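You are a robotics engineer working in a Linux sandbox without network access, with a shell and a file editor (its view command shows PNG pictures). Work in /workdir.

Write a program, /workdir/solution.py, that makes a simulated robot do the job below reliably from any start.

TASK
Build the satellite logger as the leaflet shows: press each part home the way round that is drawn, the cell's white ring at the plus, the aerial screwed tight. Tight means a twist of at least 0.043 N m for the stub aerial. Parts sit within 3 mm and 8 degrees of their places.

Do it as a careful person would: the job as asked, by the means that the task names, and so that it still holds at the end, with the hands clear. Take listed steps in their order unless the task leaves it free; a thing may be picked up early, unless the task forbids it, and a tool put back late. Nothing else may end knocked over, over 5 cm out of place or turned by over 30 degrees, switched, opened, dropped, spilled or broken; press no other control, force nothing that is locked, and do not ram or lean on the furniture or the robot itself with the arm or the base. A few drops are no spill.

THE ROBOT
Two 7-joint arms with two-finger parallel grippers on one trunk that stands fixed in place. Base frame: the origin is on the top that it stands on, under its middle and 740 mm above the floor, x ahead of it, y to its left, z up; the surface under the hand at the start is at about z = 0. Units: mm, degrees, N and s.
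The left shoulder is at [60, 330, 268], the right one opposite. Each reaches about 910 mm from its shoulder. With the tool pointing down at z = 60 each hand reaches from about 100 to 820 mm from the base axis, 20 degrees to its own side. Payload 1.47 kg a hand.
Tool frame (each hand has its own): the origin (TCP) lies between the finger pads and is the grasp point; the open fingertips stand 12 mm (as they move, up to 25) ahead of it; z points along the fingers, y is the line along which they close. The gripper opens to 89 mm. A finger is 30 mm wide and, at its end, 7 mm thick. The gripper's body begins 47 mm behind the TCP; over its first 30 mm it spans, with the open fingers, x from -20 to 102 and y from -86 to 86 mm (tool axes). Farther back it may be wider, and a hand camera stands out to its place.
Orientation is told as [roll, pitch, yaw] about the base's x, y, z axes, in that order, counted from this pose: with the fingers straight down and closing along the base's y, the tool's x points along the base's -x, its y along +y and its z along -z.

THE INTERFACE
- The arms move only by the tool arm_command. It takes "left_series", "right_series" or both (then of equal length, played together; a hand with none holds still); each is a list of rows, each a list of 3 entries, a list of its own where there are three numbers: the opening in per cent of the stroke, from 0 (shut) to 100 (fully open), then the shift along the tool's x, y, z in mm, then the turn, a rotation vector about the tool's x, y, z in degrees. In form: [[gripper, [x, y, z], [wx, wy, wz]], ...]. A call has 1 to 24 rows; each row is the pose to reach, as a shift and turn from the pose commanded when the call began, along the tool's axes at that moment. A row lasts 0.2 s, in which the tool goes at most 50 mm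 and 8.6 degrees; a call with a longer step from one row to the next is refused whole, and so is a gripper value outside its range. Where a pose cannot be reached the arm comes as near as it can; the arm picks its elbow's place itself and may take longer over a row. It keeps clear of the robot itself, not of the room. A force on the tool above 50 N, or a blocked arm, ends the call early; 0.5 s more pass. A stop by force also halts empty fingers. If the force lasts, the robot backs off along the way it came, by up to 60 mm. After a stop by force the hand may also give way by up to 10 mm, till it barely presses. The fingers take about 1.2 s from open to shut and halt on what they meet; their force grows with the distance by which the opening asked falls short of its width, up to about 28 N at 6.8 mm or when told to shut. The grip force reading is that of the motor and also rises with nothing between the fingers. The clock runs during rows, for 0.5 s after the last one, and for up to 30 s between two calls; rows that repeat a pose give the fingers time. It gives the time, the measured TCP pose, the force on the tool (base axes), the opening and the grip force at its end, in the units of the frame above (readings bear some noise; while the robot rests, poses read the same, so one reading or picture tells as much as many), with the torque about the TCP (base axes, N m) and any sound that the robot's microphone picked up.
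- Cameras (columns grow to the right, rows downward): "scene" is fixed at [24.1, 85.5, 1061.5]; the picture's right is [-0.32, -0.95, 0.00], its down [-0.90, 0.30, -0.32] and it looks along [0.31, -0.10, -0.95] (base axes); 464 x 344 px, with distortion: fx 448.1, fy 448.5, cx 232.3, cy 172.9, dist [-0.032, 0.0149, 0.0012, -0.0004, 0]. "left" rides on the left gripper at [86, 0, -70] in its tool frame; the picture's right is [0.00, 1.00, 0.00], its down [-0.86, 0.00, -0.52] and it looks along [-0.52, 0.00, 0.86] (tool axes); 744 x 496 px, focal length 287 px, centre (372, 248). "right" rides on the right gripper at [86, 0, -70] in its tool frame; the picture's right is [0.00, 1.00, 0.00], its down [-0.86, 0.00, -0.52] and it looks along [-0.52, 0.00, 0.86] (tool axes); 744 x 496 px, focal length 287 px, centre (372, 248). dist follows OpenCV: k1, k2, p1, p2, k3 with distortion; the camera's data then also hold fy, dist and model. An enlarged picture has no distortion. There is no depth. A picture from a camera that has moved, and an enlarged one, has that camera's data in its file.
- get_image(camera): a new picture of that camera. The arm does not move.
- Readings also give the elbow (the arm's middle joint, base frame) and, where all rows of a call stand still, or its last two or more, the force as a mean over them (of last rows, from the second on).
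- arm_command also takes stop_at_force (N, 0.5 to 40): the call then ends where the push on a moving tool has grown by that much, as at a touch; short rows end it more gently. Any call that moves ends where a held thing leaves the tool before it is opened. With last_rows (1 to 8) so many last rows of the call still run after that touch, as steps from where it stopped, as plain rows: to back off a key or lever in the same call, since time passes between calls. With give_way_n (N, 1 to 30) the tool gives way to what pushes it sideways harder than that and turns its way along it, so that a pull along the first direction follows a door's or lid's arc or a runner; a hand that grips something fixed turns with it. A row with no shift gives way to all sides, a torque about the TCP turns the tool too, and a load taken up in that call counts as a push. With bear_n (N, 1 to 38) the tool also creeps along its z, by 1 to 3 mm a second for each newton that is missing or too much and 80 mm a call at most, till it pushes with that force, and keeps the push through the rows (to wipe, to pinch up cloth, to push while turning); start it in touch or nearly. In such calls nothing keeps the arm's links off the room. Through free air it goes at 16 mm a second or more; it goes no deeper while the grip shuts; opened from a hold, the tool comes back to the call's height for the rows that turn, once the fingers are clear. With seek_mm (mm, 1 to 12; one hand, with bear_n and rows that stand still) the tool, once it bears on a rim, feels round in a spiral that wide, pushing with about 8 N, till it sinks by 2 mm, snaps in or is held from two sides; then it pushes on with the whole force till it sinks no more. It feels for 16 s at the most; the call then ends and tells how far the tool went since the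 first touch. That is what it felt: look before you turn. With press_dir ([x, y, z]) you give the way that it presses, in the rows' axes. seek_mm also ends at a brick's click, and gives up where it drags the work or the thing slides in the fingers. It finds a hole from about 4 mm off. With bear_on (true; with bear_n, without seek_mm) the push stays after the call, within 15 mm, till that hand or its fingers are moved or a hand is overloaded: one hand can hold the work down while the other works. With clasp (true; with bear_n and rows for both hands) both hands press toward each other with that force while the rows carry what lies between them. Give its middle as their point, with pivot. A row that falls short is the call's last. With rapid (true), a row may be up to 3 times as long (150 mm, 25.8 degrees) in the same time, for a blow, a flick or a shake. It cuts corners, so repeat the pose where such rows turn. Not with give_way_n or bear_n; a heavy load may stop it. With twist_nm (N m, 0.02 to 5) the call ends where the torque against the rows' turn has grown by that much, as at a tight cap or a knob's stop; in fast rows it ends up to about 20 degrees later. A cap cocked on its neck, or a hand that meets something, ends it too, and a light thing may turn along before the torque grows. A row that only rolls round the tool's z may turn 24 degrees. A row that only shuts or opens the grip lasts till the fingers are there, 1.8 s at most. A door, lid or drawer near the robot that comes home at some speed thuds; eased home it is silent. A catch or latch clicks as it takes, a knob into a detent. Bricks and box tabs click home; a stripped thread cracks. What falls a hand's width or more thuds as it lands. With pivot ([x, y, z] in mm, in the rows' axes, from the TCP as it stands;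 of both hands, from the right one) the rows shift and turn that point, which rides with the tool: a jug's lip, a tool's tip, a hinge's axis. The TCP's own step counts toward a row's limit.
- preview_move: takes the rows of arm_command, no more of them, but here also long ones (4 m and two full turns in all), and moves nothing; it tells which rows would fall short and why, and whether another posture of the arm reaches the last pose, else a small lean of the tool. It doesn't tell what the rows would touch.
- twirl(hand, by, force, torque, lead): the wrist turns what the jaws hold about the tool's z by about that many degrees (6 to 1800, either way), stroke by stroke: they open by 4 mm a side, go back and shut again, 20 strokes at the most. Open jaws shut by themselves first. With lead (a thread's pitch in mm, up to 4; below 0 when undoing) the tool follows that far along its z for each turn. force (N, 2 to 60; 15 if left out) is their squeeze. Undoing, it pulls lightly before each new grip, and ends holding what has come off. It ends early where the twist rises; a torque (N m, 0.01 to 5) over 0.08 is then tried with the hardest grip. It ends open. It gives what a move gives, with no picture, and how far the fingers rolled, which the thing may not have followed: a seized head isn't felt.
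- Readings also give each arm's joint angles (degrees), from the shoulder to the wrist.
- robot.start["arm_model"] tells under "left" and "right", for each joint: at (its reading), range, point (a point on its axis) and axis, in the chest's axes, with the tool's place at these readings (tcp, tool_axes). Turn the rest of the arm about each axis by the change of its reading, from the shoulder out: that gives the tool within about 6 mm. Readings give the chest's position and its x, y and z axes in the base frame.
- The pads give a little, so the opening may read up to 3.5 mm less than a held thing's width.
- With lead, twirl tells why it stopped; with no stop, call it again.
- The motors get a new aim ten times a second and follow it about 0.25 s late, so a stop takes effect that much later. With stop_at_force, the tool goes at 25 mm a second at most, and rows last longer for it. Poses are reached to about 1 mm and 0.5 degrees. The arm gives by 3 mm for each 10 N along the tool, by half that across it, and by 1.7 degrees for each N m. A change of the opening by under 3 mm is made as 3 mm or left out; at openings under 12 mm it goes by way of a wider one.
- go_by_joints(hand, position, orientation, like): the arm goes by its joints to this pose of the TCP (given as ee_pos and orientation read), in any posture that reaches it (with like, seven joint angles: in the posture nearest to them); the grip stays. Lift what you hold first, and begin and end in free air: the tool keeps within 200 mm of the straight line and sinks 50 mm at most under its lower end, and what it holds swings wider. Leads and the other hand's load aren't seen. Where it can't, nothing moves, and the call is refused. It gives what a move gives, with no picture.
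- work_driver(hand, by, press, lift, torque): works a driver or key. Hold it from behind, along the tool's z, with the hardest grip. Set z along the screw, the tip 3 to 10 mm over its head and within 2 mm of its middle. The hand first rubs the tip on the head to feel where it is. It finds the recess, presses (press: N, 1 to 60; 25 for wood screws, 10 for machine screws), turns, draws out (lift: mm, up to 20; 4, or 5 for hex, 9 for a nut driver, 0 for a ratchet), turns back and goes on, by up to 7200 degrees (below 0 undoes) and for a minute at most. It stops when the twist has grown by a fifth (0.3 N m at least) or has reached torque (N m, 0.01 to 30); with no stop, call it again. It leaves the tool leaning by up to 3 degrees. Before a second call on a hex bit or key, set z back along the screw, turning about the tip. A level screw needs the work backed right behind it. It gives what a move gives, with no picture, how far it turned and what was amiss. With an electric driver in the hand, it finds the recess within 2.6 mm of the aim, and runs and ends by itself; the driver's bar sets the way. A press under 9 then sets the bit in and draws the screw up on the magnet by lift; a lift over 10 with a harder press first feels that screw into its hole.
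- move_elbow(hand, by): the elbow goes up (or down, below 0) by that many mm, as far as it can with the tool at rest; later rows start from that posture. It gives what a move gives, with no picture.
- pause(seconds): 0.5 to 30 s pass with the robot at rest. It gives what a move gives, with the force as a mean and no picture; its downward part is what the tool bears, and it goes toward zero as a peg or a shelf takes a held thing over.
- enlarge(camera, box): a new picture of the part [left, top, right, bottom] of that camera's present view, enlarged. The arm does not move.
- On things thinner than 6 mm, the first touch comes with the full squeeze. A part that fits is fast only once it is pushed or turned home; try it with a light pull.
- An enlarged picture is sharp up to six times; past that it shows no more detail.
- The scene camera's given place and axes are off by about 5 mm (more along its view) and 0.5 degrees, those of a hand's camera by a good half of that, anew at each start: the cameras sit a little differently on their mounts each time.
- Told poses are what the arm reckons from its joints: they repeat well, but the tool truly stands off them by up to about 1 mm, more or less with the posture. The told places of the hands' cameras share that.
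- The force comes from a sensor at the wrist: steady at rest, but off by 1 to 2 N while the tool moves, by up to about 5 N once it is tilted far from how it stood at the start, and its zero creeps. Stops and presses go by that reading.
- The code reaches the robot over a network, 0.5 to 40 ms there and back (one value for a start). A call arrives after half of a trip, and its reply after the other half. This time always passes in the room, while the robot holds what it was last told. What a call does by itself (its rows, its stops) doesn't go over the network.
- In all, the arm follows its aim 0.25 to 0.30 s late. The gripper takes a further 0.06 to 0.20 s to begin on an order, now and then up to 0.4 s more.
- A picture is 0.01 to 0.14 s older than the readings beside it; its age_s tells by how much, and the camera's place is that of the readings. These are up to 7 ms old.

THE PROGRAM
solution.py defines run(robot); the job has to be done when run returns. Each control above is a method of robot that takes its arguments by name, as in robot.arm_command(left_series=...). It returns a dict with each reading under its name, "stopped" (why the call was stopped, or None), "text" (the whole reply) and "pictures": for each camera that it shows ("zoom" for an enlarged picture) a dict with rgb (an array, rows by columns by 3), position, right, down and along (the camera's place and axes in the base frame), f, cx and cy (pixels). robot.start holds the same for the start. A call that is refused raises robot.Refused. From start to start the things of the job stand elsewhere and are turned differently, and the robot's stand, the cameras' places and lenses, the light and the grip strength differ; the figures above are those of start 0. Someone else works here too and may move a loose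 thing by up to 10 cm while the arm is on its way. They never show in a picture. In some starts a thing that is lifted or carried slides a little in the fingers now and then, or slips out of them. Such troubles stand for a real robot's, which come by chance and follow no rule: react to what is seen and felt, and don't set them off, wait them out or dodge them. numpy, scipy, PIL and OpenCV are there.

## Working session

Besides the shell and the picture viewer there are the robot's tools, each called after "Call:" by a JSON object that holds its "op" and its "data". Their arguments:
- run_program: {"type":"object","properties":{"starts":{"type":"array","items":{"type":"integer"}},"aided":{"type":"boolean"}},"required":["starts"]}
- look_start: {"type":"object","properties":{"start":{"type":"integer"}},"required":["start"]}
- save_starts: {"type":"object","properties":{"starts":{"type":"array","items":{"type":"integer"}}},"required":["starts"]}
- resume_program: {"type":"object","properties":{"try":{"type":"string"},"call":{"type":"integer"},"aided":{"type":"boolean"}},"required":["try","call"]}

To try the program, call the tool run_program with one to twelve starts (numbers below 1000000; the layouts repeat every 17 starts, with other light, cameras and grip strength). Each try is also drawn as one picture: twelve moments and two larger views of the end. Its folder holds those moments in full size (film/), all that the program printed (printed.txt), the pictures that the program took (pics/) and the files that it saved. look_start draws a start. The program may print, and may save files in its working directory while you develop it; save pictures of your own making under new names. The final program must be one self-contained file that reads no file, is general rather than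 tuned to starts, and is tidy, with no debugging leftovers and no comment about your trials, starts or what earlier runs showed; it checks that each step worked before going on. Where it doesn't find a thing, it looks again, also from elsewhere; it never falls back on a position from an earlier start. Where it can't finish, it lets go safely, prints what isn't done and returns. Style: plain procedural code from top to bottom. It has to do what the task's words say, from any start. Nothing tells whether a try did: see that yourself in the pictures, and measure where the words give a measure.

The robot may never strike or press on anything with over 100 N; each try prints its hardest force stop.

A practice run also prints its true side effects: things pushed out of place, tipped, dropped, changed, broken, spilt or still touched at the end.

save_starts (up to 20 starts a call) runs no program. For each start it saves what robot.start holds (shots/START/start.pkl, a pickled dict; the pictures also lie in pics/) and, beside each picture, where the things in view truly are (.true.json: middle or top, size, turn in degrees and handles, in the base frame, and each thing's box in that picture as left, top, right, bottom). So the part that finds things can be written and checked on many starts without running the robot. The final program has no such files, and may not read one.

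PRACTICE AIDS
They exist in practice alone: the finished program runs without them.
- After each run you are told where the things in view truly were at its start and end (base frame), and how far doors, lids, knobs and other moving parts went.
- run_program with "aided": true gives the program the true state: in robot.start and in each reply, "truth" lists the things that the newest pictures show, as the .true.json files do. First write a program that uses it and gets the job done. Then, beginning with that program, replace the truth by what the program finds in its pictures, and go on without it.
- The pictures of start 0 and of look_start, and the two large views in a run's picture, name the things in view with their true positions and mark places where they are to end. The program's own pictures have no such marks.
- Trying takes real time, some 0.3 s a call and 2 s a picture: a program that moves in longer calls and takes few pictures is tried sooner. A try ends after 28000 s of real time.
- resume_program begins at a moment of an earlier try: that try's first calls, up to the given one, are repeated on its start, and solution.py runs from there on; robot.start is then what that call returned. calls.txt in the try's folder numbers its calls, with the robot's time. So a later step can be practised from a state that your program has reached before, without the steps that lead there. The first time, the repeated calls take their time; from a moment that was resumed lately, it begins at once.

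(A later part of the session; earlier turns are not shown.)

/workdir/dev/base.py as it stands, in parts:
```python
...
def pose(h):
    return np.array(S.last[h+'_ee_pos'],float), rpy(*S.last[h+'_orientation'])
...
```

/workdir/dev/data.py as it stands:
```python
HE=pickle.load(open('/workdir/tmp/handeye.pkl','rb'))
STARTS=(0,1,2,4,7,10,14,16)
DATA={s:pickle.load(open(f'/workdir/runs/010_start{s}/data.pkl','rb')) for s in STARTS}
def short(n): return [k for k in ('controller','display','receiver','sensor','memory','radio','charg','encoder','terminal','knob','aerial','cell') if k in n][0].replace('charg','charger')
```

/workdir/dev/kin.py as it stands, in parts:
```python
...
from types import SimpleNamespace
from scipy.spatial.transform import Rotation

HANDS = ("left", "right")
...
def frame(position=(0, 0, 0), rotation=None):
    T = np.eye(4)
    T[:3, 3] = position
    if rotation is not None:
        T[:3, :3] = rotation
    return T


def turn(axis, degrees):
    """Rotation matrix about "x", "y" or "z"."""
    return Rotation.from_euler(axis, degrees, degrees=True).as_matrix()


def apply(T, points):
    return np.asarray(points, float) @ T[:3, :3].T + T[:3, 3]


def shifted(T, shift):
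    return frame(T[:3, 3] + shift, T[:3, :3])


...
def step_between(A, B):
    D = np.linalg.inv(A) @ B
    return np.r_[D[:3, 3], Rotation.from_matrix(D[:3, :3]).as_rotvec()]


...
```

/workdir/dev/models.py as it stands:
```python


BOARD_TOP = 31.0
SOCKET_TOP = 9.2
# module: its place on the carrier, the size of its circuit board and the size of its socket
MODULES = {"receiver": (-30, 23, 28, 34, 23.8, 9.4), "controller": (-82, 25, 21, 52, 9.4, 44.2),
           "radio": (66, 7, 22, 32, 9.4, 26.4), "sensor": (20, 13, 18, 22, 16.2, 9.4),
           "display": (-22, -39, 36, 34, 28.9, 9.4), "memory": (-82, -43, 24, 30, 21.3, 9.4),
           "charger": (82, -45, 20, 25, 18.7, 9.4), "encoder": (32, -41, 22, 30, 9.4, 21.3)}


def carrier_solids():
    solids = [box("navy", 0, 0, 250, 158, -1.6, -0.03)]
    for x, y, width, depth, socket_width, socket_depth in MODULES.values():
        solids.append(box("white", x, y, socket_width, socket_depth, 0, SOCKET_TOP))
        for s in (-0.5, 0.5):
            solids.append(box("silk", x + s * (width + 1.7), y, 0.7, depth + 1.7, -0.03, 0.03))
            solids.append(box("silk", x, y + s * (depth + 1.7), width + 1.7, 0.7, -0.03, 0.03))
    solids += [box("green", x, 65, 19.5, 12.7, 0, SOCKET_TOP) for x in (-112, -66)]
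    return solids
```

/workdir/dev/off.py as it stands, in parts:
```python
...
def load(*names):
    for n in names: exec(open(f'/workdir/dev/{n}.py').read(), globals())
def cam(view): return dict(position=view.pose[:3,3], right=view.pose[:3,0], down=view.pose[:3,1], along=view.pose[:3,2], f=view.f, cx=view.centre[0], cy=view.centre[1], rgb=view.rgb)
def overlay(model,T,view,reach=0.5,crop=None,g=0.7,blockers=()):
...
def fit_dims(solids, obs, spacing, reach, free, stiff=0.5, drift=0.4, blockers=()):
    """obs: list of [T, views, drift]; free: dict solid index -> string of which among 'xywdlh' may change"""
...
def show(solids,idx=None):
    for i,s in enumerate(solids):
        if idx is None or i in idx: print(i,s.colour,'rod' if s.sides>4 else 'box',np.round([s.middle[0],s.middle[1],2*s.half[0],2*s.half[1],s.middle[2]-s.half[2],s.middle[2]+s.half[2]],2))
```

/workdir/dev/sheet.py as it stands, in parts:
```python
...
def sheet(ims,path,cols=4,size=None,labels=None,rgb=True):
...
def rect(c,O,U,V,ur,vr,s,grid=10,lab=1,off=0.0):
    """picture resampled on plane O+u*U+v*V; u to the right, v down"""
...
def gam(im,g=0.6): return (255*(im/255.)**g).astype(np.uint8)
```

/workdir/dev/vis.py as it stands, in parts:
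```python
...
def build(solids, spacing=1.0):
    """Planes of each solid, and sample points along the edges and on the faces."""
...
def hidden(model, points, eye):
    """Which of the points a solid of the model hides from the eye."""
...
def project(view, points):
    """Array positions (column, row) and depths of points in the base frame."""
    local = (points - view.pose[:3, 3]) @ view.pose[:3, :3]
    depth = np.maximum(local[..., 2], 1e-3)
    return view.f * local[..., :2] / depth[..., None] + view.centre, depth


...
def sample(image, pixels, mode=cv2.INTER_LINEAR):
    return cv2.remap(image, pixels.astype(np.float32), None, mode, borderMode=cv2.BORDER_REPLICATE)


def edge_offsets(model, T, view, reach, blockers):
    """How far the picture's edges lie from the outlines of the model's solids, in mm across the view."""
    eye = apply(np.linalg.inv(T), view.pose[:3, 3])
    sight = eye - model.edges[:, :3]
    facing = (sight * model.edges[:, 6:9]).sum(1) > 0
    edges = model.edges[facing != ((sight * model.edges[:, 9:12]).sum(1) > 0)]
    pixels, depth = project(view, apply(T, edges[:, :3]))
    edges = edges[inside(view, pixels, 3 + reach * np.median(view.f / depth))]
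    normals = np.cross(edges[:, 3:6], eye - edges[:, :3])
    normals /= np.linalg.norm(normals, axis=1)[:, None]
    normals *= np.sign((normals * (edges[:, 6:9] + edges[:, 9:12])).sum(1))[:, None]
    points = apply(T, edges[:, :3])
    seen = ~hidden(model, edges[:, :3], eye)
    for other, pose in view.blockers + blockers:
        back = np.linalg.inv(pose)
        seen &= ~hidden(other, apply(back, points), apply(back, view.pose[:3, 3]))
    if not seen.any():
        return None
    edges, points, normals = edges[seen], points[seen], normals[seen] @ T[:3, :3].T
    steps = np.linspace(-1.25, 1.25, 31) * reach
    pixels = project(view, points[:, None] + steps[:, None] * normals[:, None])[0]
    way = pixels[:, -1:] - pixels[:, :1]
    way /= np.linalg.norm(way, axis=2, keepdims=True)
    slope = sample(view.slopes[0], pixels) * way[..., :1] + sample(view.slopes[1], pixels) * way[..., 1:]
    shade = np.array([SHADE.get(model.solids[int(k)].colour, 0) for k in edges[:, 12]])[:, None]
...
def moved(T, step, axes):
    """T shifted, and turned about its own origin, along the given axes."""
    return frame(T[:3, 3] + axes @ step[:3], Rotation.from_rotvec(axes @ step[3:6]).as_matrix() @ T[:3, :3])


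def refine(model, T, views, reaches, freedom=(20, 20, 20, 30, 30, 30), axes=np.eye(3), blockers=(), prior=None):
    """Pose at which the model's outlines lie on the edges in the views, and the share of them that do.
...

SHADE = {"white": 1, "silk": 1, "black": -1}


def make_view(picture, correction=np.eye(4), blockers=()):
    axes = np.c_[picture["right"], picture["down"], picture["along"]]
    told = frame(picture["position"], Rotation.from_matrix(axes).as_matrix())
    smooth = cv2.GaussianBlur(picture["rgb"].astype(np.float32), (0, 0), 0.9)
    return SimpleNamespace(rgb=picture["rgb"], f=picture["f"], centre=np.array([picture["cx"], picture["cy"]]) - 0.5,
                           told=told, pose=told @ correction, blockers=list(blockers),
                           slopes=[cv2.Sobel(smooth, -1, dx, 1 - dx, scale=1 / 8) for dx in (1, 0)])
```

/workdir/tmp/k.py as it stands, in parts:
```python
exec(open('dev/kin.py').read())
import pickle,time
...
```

View /workdir/tmp/a.png

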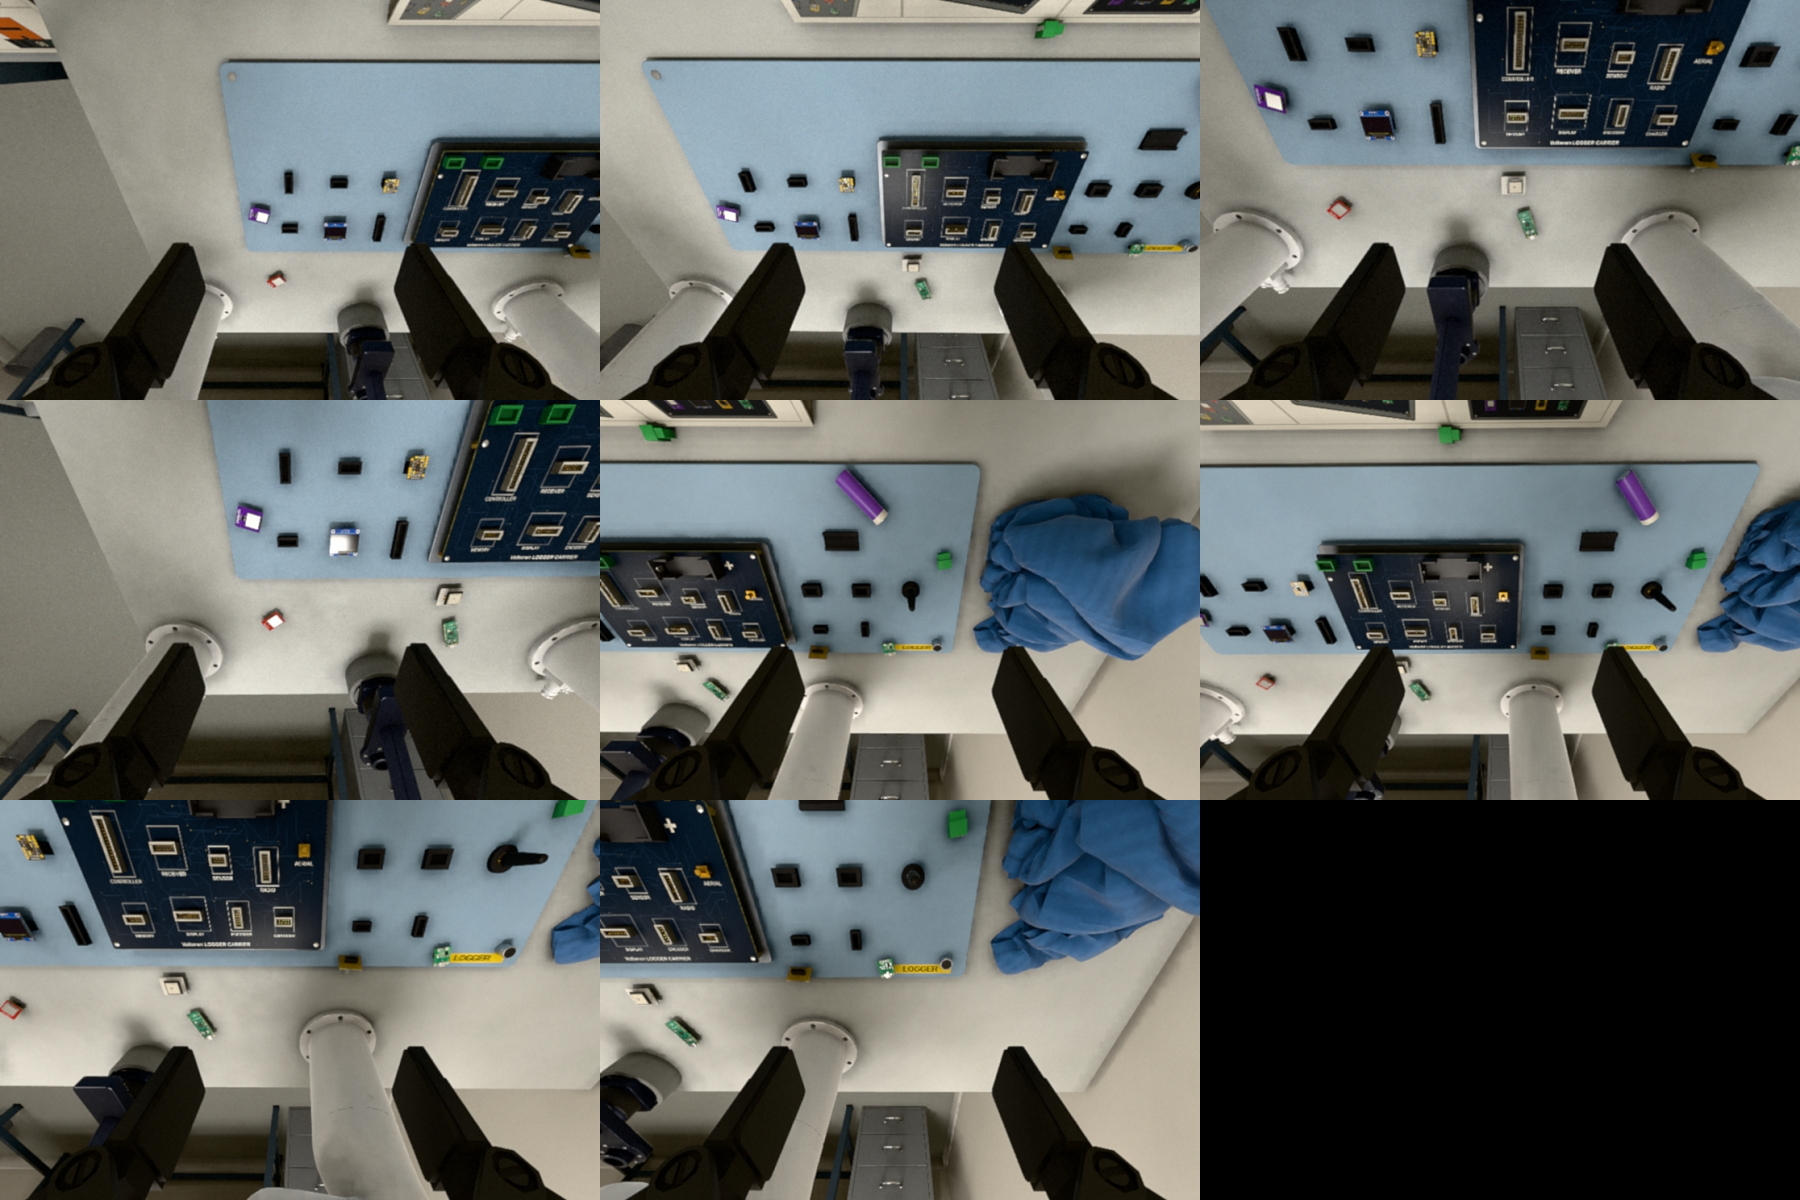

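```bash
cd /workdir && rm tmp/a.png; cat > tmp/p1.py <<'EOF'
exec(open('dev/off.py').read()); load('kin','vis','models','data')
ims=[];lab=[]
for s,n in ((1,'controller'),(0,'display'),(4,'receiver'),(0,'sensor'),(7,'memory'),(7,'radio'),(7,'charger'),(10,'encoder')):
    t,ps=[(t,ps) for t,ps in DATA[s]['close'] if short(t['name'])==n][0]; p=ps[0]
    v=make_view(p,HE[s,p['hand']]); R=turn('z',t['yaw']); O=np.r_[t['centre'][:2],t['foot_top_z'][0]+8.6]
    ims.append(gam(rect(cam(v),O,R[:,0],-R[:,1],(-20,20),(-30,30),10,grid=5),0.7)); lab.append(n+str(np.round(apply(np.linalg.inv(frame(O,R)),v.pose[:3,3]))))
sheet(ims,'tmp/a.png',4,labels=lab)
EOF
python3 tmp/p1.py
```

```text
(no output)
```

View /workdir/tmp/a.png

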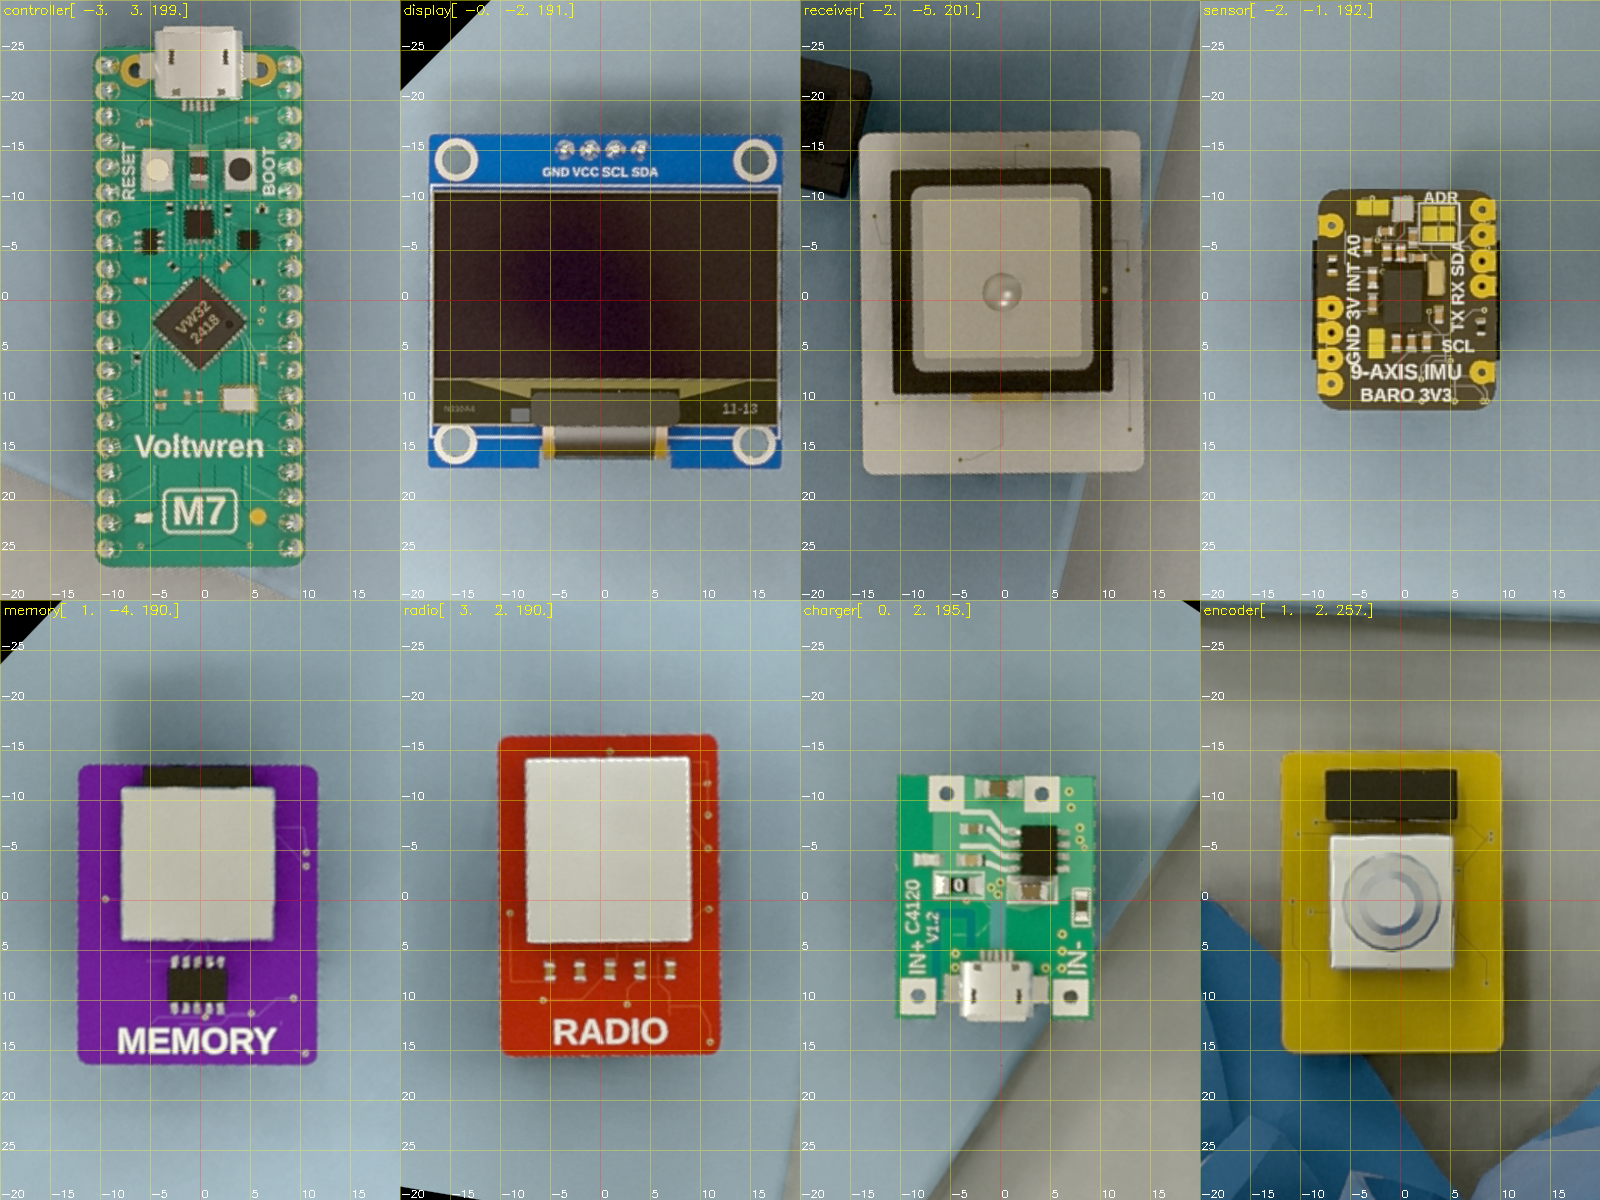

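```bash
cd /workdir && cat >> dev/models.py <<'EOF'


def module_solids(name, colour, fittings):
    _, _, width, depth, socket_width, socket_depth = MODULES[name]
    return [box(colour, 0, 0, width, depth, 0, 1.6), box("black", 0, 0, socket_width - 3.4, socket_depth - 3.4, -7, 0)] + fittings


def part_solids():
    return {
        "terminal": [box("green", 0, 0, 17, 13, 0, 13), box("green", 0, 0, 15.5, 8.7, -7, 0)],
        "receiver": module_solids("receiver", "cream", [
            box("black", 0, 2, 22, 22, 1.6, 4), box("black", 0, 2, 18, 18, 4, 8), box("cream", 0, 2, 17.4, 17.4, 8, 8.1)]),
        "controller": module_solids("controller", "teal", [
            box("metal", 0, 24, 8.6, 7, 1.6, 4.6), rod("black", 0, -1.7, 7, 1.6, 2.5)]),
        "radio": module_solids("radio", "red", [box("metal", 0, 4.6, 16, 18, 1.6, 4.2)]),
        "sensor": module_solids("sensor", "brown", [
            box("gold", 7.6, 5.2, 2.4, 10, 1.6, 1.7), box("gold", -7.6, -4.6, 2.4, 10, 1.6, 1.7),
            box("gold", 3.2, 7.7, 3.4, 3.4, 1.6, 1.7), box("gold", -3.4, 9.3, 3, 1.5, 1.6, 1.7)]),
        "display": module_solids("display", "blue", [
            box("black", 0, -0.7, 34.5, 23.5, 1.6, 3.2), box("metal", 0.3, -14, 12.5, 3.4, 1.6, 2.4)]),
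        "memory": module_solids("memory", "purple", [
            box("metal", 0, 5, 15, 15, 1.6, 3.6), box("black", 0, -7, 6, 4, 1.6, 3), box("black", 0, 13.7, 11, 2.4, 1.6, 2.8)]),
        "charger": module_solids("charger", "teal", [
            box("metal", 0, -9.3, 7, 6, 1.6, 4.6), box("black", 4.3, 5, 3.6, 5, 1.6, 3)]),
        "encoder": module_solids("encoder", "yellow", [
            box("metal", 0, 0, 12, 13, 1.6, 8), rod("metal", 0, 0, 9, 8, 11), rod("metal", 0, 0, 6, 11, 24),
            box("black", 0, 10.5, 13, 5, 1.6, 5)]),
        "knob": [rod("mirror", 0, 0, 15.6, 0, 15.9), rod("black", 0, 0, 14, 15.9, 16)],
        "aerial": [rod("gold", 0, 0, 11, 0, 9), rod("black", 0, 0, 10, 9, 32), rod("black", 0, 0, 8, 32, 54)],
        "cell": [rod("purple", 0, 0, 18.3, -32.5, 24.5), rod("cream", 0, 0, 18.3, 24.5, 32)]}
EOF
cat > tmp/p2.py <<'EOF'
exec(open('dev/off.py').read()); load('kin','vis','models','data')
PS=part_solids(); OBS={}
free={'receiver':{0:'wd',2:'ywdh',3:'ywdh'},'controller':{0:'wd',2:'ywdh'},'radio':{0:'wd',2:'ywdh'},'sensor':{0:'wd'},'display':{0:'wd',2:'ywdh'},
 'memory':{0:'wd',2:'ywdh',3:'ywdh'},'charger':{0:'wd',2:'ywdh',3:'xywdh'},'knob':{0:'w',1:'w'}}
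ims=[]
for n in free:
    S=PS[n]; m=build(S,0.7); obs=[]
    for s in STARTS:
        for t,ps in DATA[s]['close']:
            if short(t['name'])==n and t['tilt']==0:
                V=[make_view(p,HE[s,p['hand']]) for p in ps]
                T0=frame(np.r_[t['centre'][:2],t['foot_top_z'][0]+(7 if n!='knob' else 0)],turn('z',t['yaw']))
                T,sh=refine(m,T0,V,(2,2,1.5,1,1,0.6,0.6),freedom=(3,3,2,1,1,2)); obs.append([T,V])
                print(n[:4],s,step_between(T0,T)*[1,1,1,57,57,57],round(sh,2))
    for it in range(8): fit_dims(S,obs,0.7,0.7 if it<4 else 0.45,free[n])
    show(S,free[n]); m=build(S,0.7); OBS[n]=obs
    print('  z',np.round([o[0][2,3] for o in obs],1))
    ims+=[overlay(m,shifted(obs[k][0],obs[k][2][1]),obs[k][1][1],crop=26) for k in (0,)]
sheet(ims,'tmp/a.png',4)
EOF
time python3 tmp/p2.py
```

```text
rece 1 [ 0.95 -0.28  0.46 -0.96 -0.24  0.59] 0.7
rece 4 [ 0.01 -0.    0.28 -0.2   0.64  0.66] 0.65
rece 10 [ 0.12 -0.37  0.87 -1.29  0.04 -0.06] 0.67
rece 14 [ 0.1   0.91  0.05 -0.39  0.1  -0.32] 0.55
rece 16 [-0.35  1.16  1.28  1.26  0.12 -0.7 ] 0.7
0 cream box [ 0.    0.   27.86 33.84  0.    1.6 ]
2 black box [ 0.    2.01 21.52 21.93  1.6   5.09]
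3 black box [ 0.    2.18 18.64 19.    4.    7.39]
  z [ 8.3 16.2  8.4  8.2 16.9]
cont 0 [-0.09 -0.45 -0.22  0.4   0.65 -0.39] 0.64
cont 1 [-0.14 -0.66  0.46  0.    0.14  0.19] 0.61
cont 2 [ 1.34 -0.04 -1.6  -0.14  0.22 -0.03] 0.56
cont 10 [-0.46 -1.49 -0.16 -0.26 -1.22 -0.17] 0.72
0 teal box [ 0.    0.   20.63 51.92  0.    1.6 ]
2 metal box [ 0.   24.15  8.37  6.78  1.6   4.33]
  z [ 6.9 15.6  7.5  7.4]
radi 0 [-0.01 -0.26  0.45  0.26 -0.02  0.07] 0.93
radi 1 [-0.01 -0.73  1.26  0.1   0.03 -0.4 ] 0.89
radi 4 [ 0.34 -0.95  0.27 -0.39  0.01  0.42] 0.84
radi 7 [0.38 0.62 0.58 0.43 0.1  0.54] 0.93
radi 10 [0.92 0.27 0.46 0.21 0.08 0.33] 0.9
radi 14 [ 1.36  1.21  0.05  0.19  0.34 -0.39] 0.84
radi 16 [ 1.04  0.25  0.65  0.4  -0.12 -0.21] 0.87
0 red box [ 0.    0.   21.9  31.86  0.    1.6 ]
2 metal box [ 0.    4.5  15.96 17.97  1.6   4.34]
  z [16.2 16.8 15.9 16.3 16.3  7.7 20.5]
sens 0 [ 0.32 -0.09  0.1   0.04  0.11 -0.42] 0.81
sens 1 [-0.89  0.63  0.04  0.26  0.09 -0.27] 0.77
sens 2 [-0.77 -0.33 -1.06 -0.07  0.12 -0.24] 0.6
sens 4 [ 0.08  0.17  0.23  0.09  0.17 -0.06] 0.79
sens 7 [-0.02 -0.89  0.06  0.28  0.12  0.01] 0.78
sens 10 [ 0.42 -0.56  0.26  0.15  0.12 -0.27] 0.77
sens 14 [ 1.31  0.13  0.09 -0.12  0.02 -0.28] 0.78
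sens 16 [ 1.24  0.49  0.45  0.16  0.11 -0.58] 0.77
0 brown box [ 0.    0.   17.72 21.84  0.    1.6 ]
  z [20.4 20.5 19.9 20.6 20.3 20.7 20.4 20.7]
disp 0 [ 1.13 -0.52 -2.47 -0.67  1.99 -0.37] 0.73
disp 1 [-0.32  0.52 -2.21 -0.56  0.13  0.  ] 0.66
disp 2 [ 0.66 -2.25 -2.08 -0.62  0.08  0.13] 0.63
disp 4 [ 1.02 -1.21 -2.91 -1.07  2.05  0.11] 0.77
disp 7 [-0.17 -1.19 -2.76 -0.68 -0.12  0.11] 0.69
disp 10 [ 1.53 -1.06 -2.6  -0.7   1.88 -0.28] 0.71
disp 14 [ 1.3  -0.37 -2.65 -0.28 -0.02 -0.11] 0.61
disp 16 [ 1.22  0.09 -2.56 -0.56  0.1  -0.19] 0.64
0 blue box [ 0.    0.   34.49 33.55  0.    1.6 ]
2 black box [ 0.   -0.85 34.11 23.12  1.6   3.63]
  z [18.6 18.5 18.5 18.5 18.4 18.3 18.3 18.4]
memo 0 [ 0.26 -0.2   0.04 -0.33 -1.18 -0.34] 0.78
memo 2 [ 1.4  -0.1   0.37 -0.01 -0.12 -0.19] 0.5
memo 4 [-0.14  0.12 -0.3   0.19 -0.96  0.68] 0.77
memo 7 [ 0.36 -1.15 -0.04  0.22 -0.06 -0.14] 0.76
memo 14 [-0.61  1.38 -0.15 -1.04 -0.19 -0.34] 0.82
0 purple box [ 0.    0.   23.92 29.9   0.    1.6 ]
2 metal box [ 0.    5.09 14.91 14.92  1.6   3.14]
3 black box [ 0.   -6.97  6.09  3.53  1.6   2.39]
  z [ 7.7 16.  15.5 15.5 15.7]
char 0 [ 0.02  0.57 -1.53  0.05  0.03 -0.67] 0.68
char 1 [ 1.11  0.72 -0.94 -0.    0.13  0.04] 0.66
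char 7 [-0.98 -0.06 -1.26  0.3  -0.21 -0.55] 0.69
char 14 [ 0.65 -1.17 -1.49  0.36  0.1   0.38] 0.62
char 16 [-0.66 -0.08 -0.13 -0.04 -0.19 -0.27] 0.51
0 teal box [ 0.    0.   19.69 24.34  0.    1.6 ]
2 metal box [ 0.   -9.23  6.59  5.72  1.6   4.34]
3 black box [4.27 4.75 3.62 4.99 1.6  2.97]
  z [15.8  8.  15.7 15.  15.6]
knob 0 [ 0.17  0.15 -2.07 -0.25 -0.04 -0.06] 0.77
knob 1 [-0.72  0.21 -1.64 -0.41  0.1   0.1 ] 0.76
knob 4 [-0.29  0.85 -2.1   0.25 -0.15 -0.14] 0.68
knob 7 [ 0.6   0.18 -1.89  0.03 -0.07  0.07] 0.68
knob 14 [-0.46 -0.69 -1.36 -0.32 -0.4   0.1 ] 0.65
0 mirror rod [ 0.    0.   15.45 15.45  0.   15.9 ]
1 black rod [ 0.    0.   13.64 13.64 15.9  16.  ]
  z [ 6.6  7.7  6.4 -0.9  7.2]
real	0m8.040s
user	0m9.240s
sys	0m1.083s
```

```bash
cd /workdir && python3 - <<'EOF'
import re
s=open('dev/models.py').read()
s=s.replace("socket_depth - 3.4, -7, 0)","socket_depth - 3.4, -8, 0)")
s=s.replace('box("black", 0, 2, 22, 22, 1.6, 4), box("black", 0, 2, 18, 18, 4, 8), box("cream", 0, 2, 17.4, 17.4, 8, 8.1)','box("black", 0, 2, 21.8, 22, 1.6, 4), box("black", 0, 2, 18.6, 18.8, 4, 7.7), box("cream", 0, 2, 18, 18, 7.7, 7.8)')
s=s.replace('box("metal", 0, 24, 8.6, 7, 1.6, 4.6)','box("metal", 0, 24.1, 8.4, 6.8, 1.6, 4.3)').replace('box("metal", 0, 4.6, 16, 18, 1.6, 4.2)','box("metal", 0, 4.5, 16, 18, 1.6, 4.3)')
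s=s.replace('box("metal", 0, 5, 15, 15, 1.6, 3.6), box("black", 0, -7, 6, 4, 1.6, 3)','box("metal", 0, 5, 15, 15, 1.6, 3.3), box("black", 0, -7, 6, 3.8, 1.6, 2.6)')
s=s.replace('box("metal", 0, -9.3, 7, 6, 1.6, 4.6), box("black", 4.3, 5, 3.6, 5, 1.6, 3)','box("metal", 0, -9.2, 6.8, 5.8, 1.6, 4.3), box("black", 4.3, 4.8, 3.6, 5, 1.6, 3)')
s=s.replace('"display": (-22, -39, 36, 34,','"display": (-22, -39, 36, 34,')
open('dev/models.py','w').write(s)
EOF
cat > tmp/p3.py <<'EOF'
exec(open('dev/off.py').read()); load('kin','vis','models','data')
PS=part_solids(); M={n:build(S,0.7) for n,S in PS.items()}
def floor_stats(v,mat):
    u,w=np.meshgrid(np.arange(4,744,8),np.arange(4,496,8)); d=np.dstack([(u-v.centre[0])/v.f,(w-v.centre[1])/v.f,np.ones(u.shape)])@v.pose[:3,:3].T
    P=v.pose[:3,3]+d*((4-v.pose[2,3])/d[...,2])[...,None]; r=np.abs(P[...,:2]-mat)
    c=v.rgb[w,u].astype(float); on=(r<[132,382]).all(-1); off=~(r<[150,400]).all(-1)&(P[...,0]<mat[0]+160)&(P[...,1]>mat[1]-405)
    on&=(c.mean(-1)>60); off&=(c.mean(-1)>60)
    return [np.median(c[k],0) if k.mean()>0.12 else np.full(3,np.nan) for k in (on,off)]
col={}
for s in STARTS:
    mat=np.array([t for t in DATA[s]['things'] if 'work board' in t['name']][0]['centre'][:2])
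    for h in HANDS:
        A=np.array([floor_stats(make_view(p,HE[s,h]),mat) for t,ps in DATA[s]['close'] for p in ps if p['hand']==h])
        both=A[:,1]/A[:,0]
        print(s,h,'mat',np.nanmedian(A[:,0],0),'range',np.nanmin(A[:,0,1]),np.nanmax(A[:,0,1]),'table',np.nanmedian(A[:,1],0),'ratio',np.nanmedian(both,0),np.nanstd(both,0))
    for t,ps in DATA[s]['close']:
        n=short(t['name'])
        if t['tilt']==0 and n not in('aerial','cell'):
            V=[make_view(p,HE[s,p['hand']]) for p in ps]; m=M[n]
            T,sh=refine(m,frame(np.r_[t['centre'][:2],t['foot_top_z'][0]+(8 if n!='knob' else 0)],turn('z',t['yaw'])),V,(2,2,1.5,1,1,0.6,0.6),freedom=(3,3,2,1,1,2))
            for v in V:
                a,b=floor_stats(v,mat); g=np.array([125,145,158])/a if np.isfinite(a[0]) else np.array([150,147,135])/b
                f=m.faces; eye=apply(np.linalg.inv(T),v.pose[:3,3]); f=f[(f[:,5]>0.5)&~hidden(m,f[:,:3],eye)]
                c=sample(v.rgb,project(v,apply(T,f[:,:3]))[0][None])[0]*g
                for k in np.unique(f[:,7]).astype(int): col.setdefault((n,k,m.solids[k].colour),[]).append(np.median(c[f[:,7]==k],0))
for k,c in sorted(col.items()):
    c=np.array(c); o=c[np.argsort(c.sum(1))]; print(k,np.round(np.median(c,0)),'dark',np.round(o[0]),'2nd',np.round(o[-2]),'bright',np.round(o[-1]))
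EOF
python3 tmp/p3.py 2>&1 | grep -v -i warn
```

```text
  print(s,h,'mat',np.nanmedian(A[:,0],0),'range',np.nanmin(A[:,0,1]),np.nanmax(A[:,0,1]),'table',np.nanmedian(A[:,1],0),'ratio',np.nanmedian(both,0),np.nanstd(both,0))
  var = nanvar(a, axis=axis, dtype=dtype, out=out, ddof=ddof,
0 left mat [136.  154.5 162.5] range 123.0 183.0 table [191. 187. 172.] ratio [1.42 1.22 1.06] [0.21 0.18 0.16]
0 right mat [131. 148. 155.] range 127.0 164.0 table [153. 146. 130.] ratio [1.16 0.98 0.84] [0.08 0.06 0.06]
1 left mat [130. 149. 158.] range 119.0 168.0 table [174.  168.5 157. ] ratio [1.39 1.19 1.03] [0.13 0.11 0.1 ]
1 right mat [100.5 113.5 121.5] range 97.0 152.0 table [153. 147. 135.] ratio [1.23 1.04 0.9 ] [0.27 0.23 0.2 ]
2 left mat [118.   136.5  141.25] range 113.0 169.0 table [160.  158.  141.5] ratio [nan nan nan] [nan nan nan]
2 right mat [ 95. 110. 117.] range 85.0 120.0 table [150.  146.5 134. ] ratio [1.87 1.59 1.39] [0.18 0.14 0.11]
4 left mat [102.5 118.  126.5] range 90.0 136.0 table [142.   138.25 128.5 ] ratio [1.34 1.13 0.98] [0.21 0.16 0.13]
4 right mat [ 80.  102.5 111.5] range 88.0 122.0 table [128.5 133.  125. ] ratio [1.4  1.13 1.01] [0.03 0.03 0.02]
7 left mat [131.5 158.  169.5] range 117.0 189.0 table [199.5 204.  194. ] ratio [1.4  1.2  1.05] [0.22 0.18 0.18]
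7 right mat [126.5 149.5 156. ] range 114.0 191.0 table [197.  196.5 180.5] ratio [1.66 1.39 1.22] [0.24 0.18 0.15]
10 left mat [113.5 135.5 144.5] range 106.0 196.0 table [164.  166.5 154. ] ratio [1.53 1.29 1.13] [0.35 0.27 0.24]
10 right mat [103.5 126.  133.5] range 110.0 150.0 table [nan nan nan] ratio [nan nan nan] [nan nan nan]
14 left mat [118.  137.5 148. ] range 101.0 182.0 table [182. 180. 168.] ratio [nan nan nan] [nan nan nan]
14 right mat [117.  133.5 141. ] range 114.0 155.0 table [168.  163.5 149. ] ratio [1.4  1.18 1.03] [0.13 0.11 0.12]
16 left mat [114.5 129.5 142.5] range 100.0 146.0 table [nan nan nan] ratio [nan nan nan] [nan nan nan]
16 right mat [103.5 126.5 141. ] range 111.0 177.0 table [167.  169.5 163.5] ratio [nan nan nan] [nan nan nan]
('charger', np.int64(0), 'teal') [ 69. 131.  92.] dark [ 54. 124.  84.] 2nd [ 79. 148. 102.] bright [ 93. 144. 112.]
('charger', np.int64(2), 'metal') [222. 215. 203.] dark [175. 169. 155.] 2nd [248. 242. 232.] bright [268. 261. 254.]
('charger', np.int64(3), 'black') [24. 19. 11.] dark [14. 12.  7.] 2nd [34. 28. 20.] bright [40. 36. 33.]
('controller', np.int64(0), 'teal') [ 65. 126.  96.] dark [23. 89. 60.] 2nd [101. 138. 116.] bright [162. 175. 157.]
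('controller', np.int64(2), 'metal') [202. 202. 198.] dark [151. 145. 125.] 2nd [217. 221. 222.] bright [280. 272. 261.]
('controller', np.int64(3), 'black') [55. 56. 50.] dark [42. 37. 27.] 2nd [65. 60. 53.] bright [153. 148. 135.]
('display', np.int64(0), 'blue') [ 60.  79. 140.] dark [ 20.  66. 131.] 2nd [ 76.  97. 154.] bright [ 88. 106. 159.]
('display', np.int64(2), 'black') [26. 17. 13.] dark [17.  6.  9.] 2nd [213. 207. 208.] bright [219. 219. 218.]
('display', np.int64(3), 'metal') [80. 77. 50.] dark [44. 39. 30.] 2nd [121. 117.  95.] bright [131. 115.  97.]
('encoder', np.int64(0), 'yellow') [134. 104.   1.] dark [130. 102.   0.] 2nd [130. 102.   0.] bright [138. 106.   1.]
('encoder', np.int64(2), 'metal') [208. 200. 186.] dark [178. 171. 158.] 2nd [178. 171. 158.] bright [238. 229. 213.]
('encoder', np.int64(3), 'metal') [155. 150. 139.] dark [139. 136. 129.] 2nd [139. 136. 129.] bright [172. 164. 149.]
('encoder', np.int64(4), 'metal') [175. 171. 167.] dark [149. 146. 141.] 2nd [149. 146. 141.] bright [201. 196. 193.]
('encoder', np.int64(5), 'black') [25. 22. 11.] dark [21. 19.  8.] 2nd [21. 19.  8.] bright [29. 26. 14.]
('knob', np.int64(0), 'mirror') [183. 174. 172.] dark [139. 133. 131.] 2nd [205. 197. 191.] bright [200. 200. 194.]
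('knob', np.int64(1), 'black') [44. 40. 32.] dark [26. 21. 10.] 2nd [75. 72. 69.] bright [96. 94. 94.]
('memory', np.int64(0), 'purple') [ 82.  27. 117.] dark [ 76.   5. 116.] 2nd [104.  77. 136.] bright [106.  76. 136.]
('memory', np.int64(2), 'metal') [193. 190. 180.] dark [161. 153. 135.] 2nd [219. 219. 227.] bright [283. 276. 265.]
('memory', np.int64(3), 'black') [35. 28. 23.] dark [18. 13.  6.] 2nd [66. 63. 56.] bright [66. 64. 64.]
('memory', np.int64(4), 'black') [36. 30. 24.] dark [14. 12.  5.] 2nd [112. 110. 107.] bright [169. 169. 170.]
('radio', np.int64(0), 'red') [151.  20.   4.] dark [117.  14.   3.] 2nd [148.  77.  70.] bright [164.  75.  72.]
('radio', np.int64(2), 'metal') [197. 192. 182.] dark [168. 163. 152.] 2nd [242. 235. 222.] bright [259. 252. 238.]
('receiver', np.int64(0), 'cream') [201. 192. 176.] dark [143. 137. 122.] 2nd [246. 237. 219.] bright [265. 247. 228.]
('receiver', np.int64(2), 'black') [41. 37. 27.] dark [24. 16.  2.] 2nd [146. 139. 134.] bright [153. 151. 146.]
('receiver', np.int64(4), 'cream') [206. 191. 163.] dark [158. 148. 124.] 2nd [260. 245. 216.] bright [291. 267. 234.]
('sensor', np.int64(0), 'brown') [104.  95.  78.] dark [56. 45. 25.] 2nd [162. 160. 154.] bright [175. 171. 165.]
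('sensor', np.int64(2), 'gold') [214. 175.  51.] dark [196. 159.  22.] 2nd [239. 196.  70.] bright [246. 205.  79.]
('sensor', np.int64(3), 'gold') [225. 182.  47.] dark [212. 172.  26.] 2nd [218. 181.  82.] bright [237. 199.  73.]
('sensor', np.int64(4), 'gold') [214. 187.  51.] dark [196. 168.  26.] 2nd [205. 186. 137.] bright [246. 218.  89.]
('sensor', np.int64(5), 'gold') [213. 184.  49.] dark [35. 35. 19.] 2nd [242. 210.  59.] bright [247. 217.  87.]
```

```bash
cd /workdir && python3 - <<'EOF'
s=open('dev/vis.py').read()
i=s.index('SHADE = {')
s=s[:i]+'''SHADE = {"white": 1, "silk": 1, "black": -1}
PALETTE = {"mat": (125, 145, 158), "table": (175, 171, 160), "navy": (8, 26, 48), "cloth": (35, 85, 135),
           "green": (35, 125, 55), "teal": (35, 122, 84), "red": (150, 18, 4), "purple": (90, 22, 122),
           "blue": (12, 72, 145), "yellow": (140, 110, 4), "gold": (210, 170, 40), "brown": (62, 52, 36),
           "black": (24, 19, 13), "metal": (200, 196, 188), "cream": (205, 195, 175), "white": (200, 195, 180)}


def colour_tables():
    """For each colour, how much (-1 to 1) a pixel value speaks for it rather than for the background."""
    density = {}
    for name, rgb in PALETTE.items():
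        shade, glare = np.meshgrid(np.linspace(0.4, 1.5, 45), np.r_[0, np.geomspace(0.002, 0.3, 30)])
        weight = np.exp(-((shade - 0.95) / 0.45) ** 2) * np.where(glare == 0, 30, 1)
        if name in ("mat", "table"):
            weight *= glare < 0.03
        pixels = 255 * ((shade[..., None] * rgb / 255) ** 2.2 + glare[..., None]).clip(0, 0.999) ** (1 / 2.2)
        counts = np.histogramdd(pixels.reshape(-1, 3), 43, [(0, 258)] * 3, weights=weight.ravel())[0]
        density[name] = gaussian_filter(counts / counts.sum(), 0.9 if name in ("mat", "table") else 1.4).ravel()
    other = 0.15 / 43 ** 3
    floor = 0.4 * (density["mat"] + density["table"]) + other
    tables = {name: (p - floor) / (p + floor) for name, p in density.items()}
    for name in ("mat", "table"):
        rest = density["table" if name == "mat" else "mat"] + 10 * other
        tables[name] = (density[name] - rest) / (density[name] + rest)
    tables["floor"] = np.tanh(np.log(floor / (20 * other)))
    return {name: table.astype(np.float32) for name, table in tables.items()}


TABLES = colour_tables()


def white_balance(images):
    """Gains that bring the mat and the table in these images to their colours."""
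    pixels = np.vstack([image[::6, ::6].reshape(-1, 3) for image in images]).astype(float)
    pixels = pixels[pixels.min(1) > 70]
    blueness = pixels[:, 2] / pixels[:, 0]
    nominal = np.where((blueness > 1.09)[:, None], PALETTE["mat"], PALETTE["table"])
    ratio = (nominal / pixels)[(blueness > 0.78) & (blueness < 1.6)]
    return np.median(ratio / ratio[:, 1:2], axis=0) * np.median(ratio[:, 1])


def make_view(picture, correction=np.eye(4), gain=1.0, blockers=()):
    axes = np.c_[picture["right"], picture["down"], picture["along"]]
    told = frame(picture["position"], Rotation.from_matrix(axes).as_matrix())
    smooth = cv2.GaussianBlur(picture["rgb"].astype(np.float32), (0, 0), 0.9)
    levels = ((smooth * gain).clip(0, 255) / 6).astype(np.int32)
    return SimpleNamespace(rgb=picture["rgb"], f=picture["f"], centre=np.array([picture["cx"], picture["cy"]]) - 0.5,
                           told=told, pose=told @ correction, blockers=list(blockers), bins=levels @ [43 * 43, 43, 1],
                           slopes=[cv2.Sobel(smooth, -1, dx, 1 - dx, scale=1 / 8) for dx in (1, 0)], maps={})


def likeness(view, colour):
    """Image of how much each pixel speaks for the colour."""
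    if colour not in view.maps:
        view.maps[colour] = TABLES[colour][view.bins]
    return view.maps[colour]


def lookup(view, colour, points):
    """The likeness at the places of a 2-D array of points; 0 outside the picture."""
    pixels = project(view, points)[0].clip(-9, 2000).astype(np.float32)
    return cv2.remap(likeness(view, colour), pixels, None, cv2.INTER_LINEAR)


# ---------------------------------------------------------------- finding a model's pose

def visible_faces(model, T, view):
    """For each colour, the model's face points that the view shows and the areas that they cover in it."""
    eye = apply(np.linalg.inv(T), view.pose[:3, 3])
    faces = model.faces[model.faces[:, 3:6] @ eye > 0]
    faces = faces[~hidden(model, faces[:, :3], eye) & ~blocked(view, apply(T, faces[:, :3]), view.blockers)]
    colours = np.array([solid.colour for solid in model.solids])[faces[:, 7].astype(int)]
    areas = faces[:, 6] * (faces[:, 3:6] @ eye) / np.linalg.norm(eye)
    return [(colour, faces[colours == colour], areas[colours == colour]) for colour in sorted(set(colours) & set(TABLES))]


def agreement(model, poses, views):
    """For each of some poses near the first, the area (mm2) of the model whose colours the views confirm."""
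    poses, score = np.array(poses), np.zeros(len(poses))
    for view in views:
        sight = np.einsum("kji,kj->ki", poses[:, :3, :3], view.pose[:3, 3] - poses[:, :3, 3])
        sight /= np.linalg.norm(sight, axis=1, keepdims=True)
        for colour, faces, _ in visible_faces(model, poses[0], view):
            points = faces[:, :3] @ poses[:, :3, :3].transpose(0, 2, 1) + poses[:, None, :3, 3]
            score += (lookup(view, colour, points) * (sight @ faces[:, 3:6].T).clip(0)) @ faces[:, 6]
    return score / len(views)


def search(model, views, place, rotations, lifts, cell, radius):
    """For each rotation, the best pose of the model standing within radius of a place; the best come first."""
    size = next_fast_len(int(2 * (radius + np.ptp(model.hull, axis=0).max() * 0.7) / cell), real=True)
    plane = place[2] + np.mean(lifts) + np.ptp(model.hull[:, 2]) / 2
    steps = ((np.arange(3 * size) - 1) / 3 - size // 2) * cell
    grid = np.dstack(np.broadcast_arrays(place[0] + steps[:, None], place[1] + steps[None], plane))
    spectra = [{colour: rfft2(cv2.resize(lookup(view, colour, grid), (size, size), interpolation=cv2.INTER_AREA))
                for colour in {solid.colour for solid in model.solids} & set(TABLES)} for view in views]
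    waves = np.dstack(np.meshgrid(np.fft.fftfreq(size), np.fft.rfftfreq(size), indexing="ij"))
    rays = np.array([(place[0], place[1], plane) - view.pose[:3, 3] for view in views])
    parallax = np.array([[np.exp(-2j * np.pi * waves @ ray[:2] / ray[2] * lift / cell) for ray in rays] for lift in lifts])
    shifts = (np.arange(size) - size // 2) * cell
    outside = np.hypot(shifts[:, None], shifts[None]) > radius
    found = []
    for R in rotations:
        hull = model.hull @ R.T
        T = frame(place - np.r_[hull[:, :2].mean(0), hull[:, 2].min()], R)
        products = np.zeros(parallax.shape[1:], complex)
        for product, view, spectrum in zip(products, views, spectra):
            eye = view.pose[:3, 3]
            for colour, faces, areas in visible_faces(model, T, view):
                ray = apply(T, faces[:, :3]) - eye
                cells = np.round((eye[:2] + ray[:, :2] * (plane - eye[2]) / ray[:, 2:] - place[:2]) / cell).astype(int) % size
                product += spectrum[colour] * rfft2(np.bincount(cells @ [size, 1], areas, size * size).reshape(size, size)).conj()
        scores = np.where(outside, -np.inf, irfft2((parallax * products).sum(1), (size, size)))
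        k, i, j = np.unravel_index(scores.argmax(), scores.shape)
        found.append((scores.max() / len(views), shifted(T, [shifts[i], shifts[j], lifts[k]])))
    return sorted(found, key=lambda entry: -entry[0])


def polish(model, T, views, scatter, rounds=6):
    """The pose near T whose colours agree best, by rounds of random trials; scatter is in mm and degrees."""
    random, scatter = np.random.default_rng(0), np.r_[scatter[:3], np.radians(scatter[3:])]
    for _ in range(rounds):
        steps = random.normal(size=(120, 6)) * scatter
        steps[0] = 0
        poses = np.tile(T, (len(steps), 1, 1))
        poses[:, :3, :3] = Rotation.from_rotvec(steps[:, 3:]).as_matrix() @ T[:3, :3]
        poses[:, :3, 3] += steps[:, :3]
        best = steps[np.argsort(-agreement(model, poses, views))[:12]]
        T, scatter = moved(T, best.mean(0), np.eye(3)), 0.3 * scatter + 0.7 * np.sqrt((best ** 2).mean(0))
    return T
'''
s=s.replace('''    seen = ~hidden(model, edges[:, :3], eye)
    for other, pose in view.blockers + blockers:
        back = np.linalg.inv(pose)
        seen &= ~hidden(other, apply(back, points), apply(back, view.pose[:3, 3]))
''','''    seen = ~hidden(model, edges[:, :3], eye) & ~blocked(view, points, view.blockers + blockers)
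''')
s=s.replace('''def edge_offsets(''','''def blocked(view, points, blockers):
    """Which of the points other things (pairs of model and pose) hide in the view."""
    result = np.zeros(len(points), bool)
    for model, T in blockers:
        back = np.linalg.inv(T)
        result |= hidden(model, apply(back, points), apply(back, view.pose[:3, 3]))
    return result


def edge_offsets(''')
open('dev/vis.py','w').write(s)
k=open('dev/kin.py').read()
k=k.replace("from scipy.spatial.transform","from scipy.fft import irfft2, next_fast_len, rfft2\nfrom scipy.ndimage import gaussian_filter\nfrom scipy.optimize import least_squares\nfrom scipy.spatial import ConvexHull\nfrom scipy.spatial.transform")
open('dev/kin.py','w').write(k)
EOF
cat >> dev/data.py <<'EOF'
GAIN={(s,h):white_balance([p['rgb'] for p in DATA[s]['survey'] if p['hand']==h]) for s in STARTS for h in HANDS}
def mv(s,p): return make_view(p,HE[s,p['hand']],GAIN[s,p['hand']])
EOF
cat > tmp/p4.py <<'EOF'
exec(open('dev/off.py').read()); load('kin','vis','models','data')
print({k:np.round(g,2) for k,g in GAIN.items()})
ims=[]
for s,n,c in ((1,'controller','teal'),(14,'receiver','cream'),(2,'sensor','brown'),(0,'encoder','yellow'),(7,'knob','black')):
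    t,ps=[(t,ps) for t,ps in DATA[s]['close'] if short(t['name'])==n][0]; v=mv(s,ps[1])
    ims+=[v.rgb]+[(127*(1+likeness(v,k))).astype(np.uint8) for k in (c,'floor','metal')]
v=mv(14,DATA[14]['survey'][5]); ims+=[v.rgb]+[(127*(1+likeness(v,k))).astype(np.uint8) for k in ('navy','floor','mat')]
sheet(ims,'tmp/a.png',4,size=(372,248))
EOF
time python3 tmp/p4.py
```

```text
{(0, 'left'): array([1.14, 1.16, 1.19]), (0, 'right'): array([1.17, 1.19, 1.22]), (1, 'left'): array([1.05, 1.07, 1.08]), (1, 'right'): array([1.13, 1.16, 1.17]), (2, 'left'): array([1.16, 1.15, 1.21]), (2, 'right'): array([1.14, 1.15, 1.19]), (4, 'left'): array([1.27, 1.29, 1.3 ]), (4, 'right'): array([1.26, 1.19, 1.17]), (7, 'left'): array([1.04, 1.  , 1.01]), (7, 'right'): array([1.  , 0.98, 1.01]), (10, 'left'): array([1.14, 1.1 , 1.12]), (10, 'right'): array([1.12, 1.08, 1.1 ]), (14, 'left'): array([1.03, 1.03, 1.04]), (14, 'right'): array([1.01, 1.01, 1.04]), (16, 'left'): array([1.15, 1.17, 1.16]), (16, 'right'): array([1.14, 1.1 , 1.07])}
real	0m1.391s
user	0m1.106s
sys	0m0.384s
```

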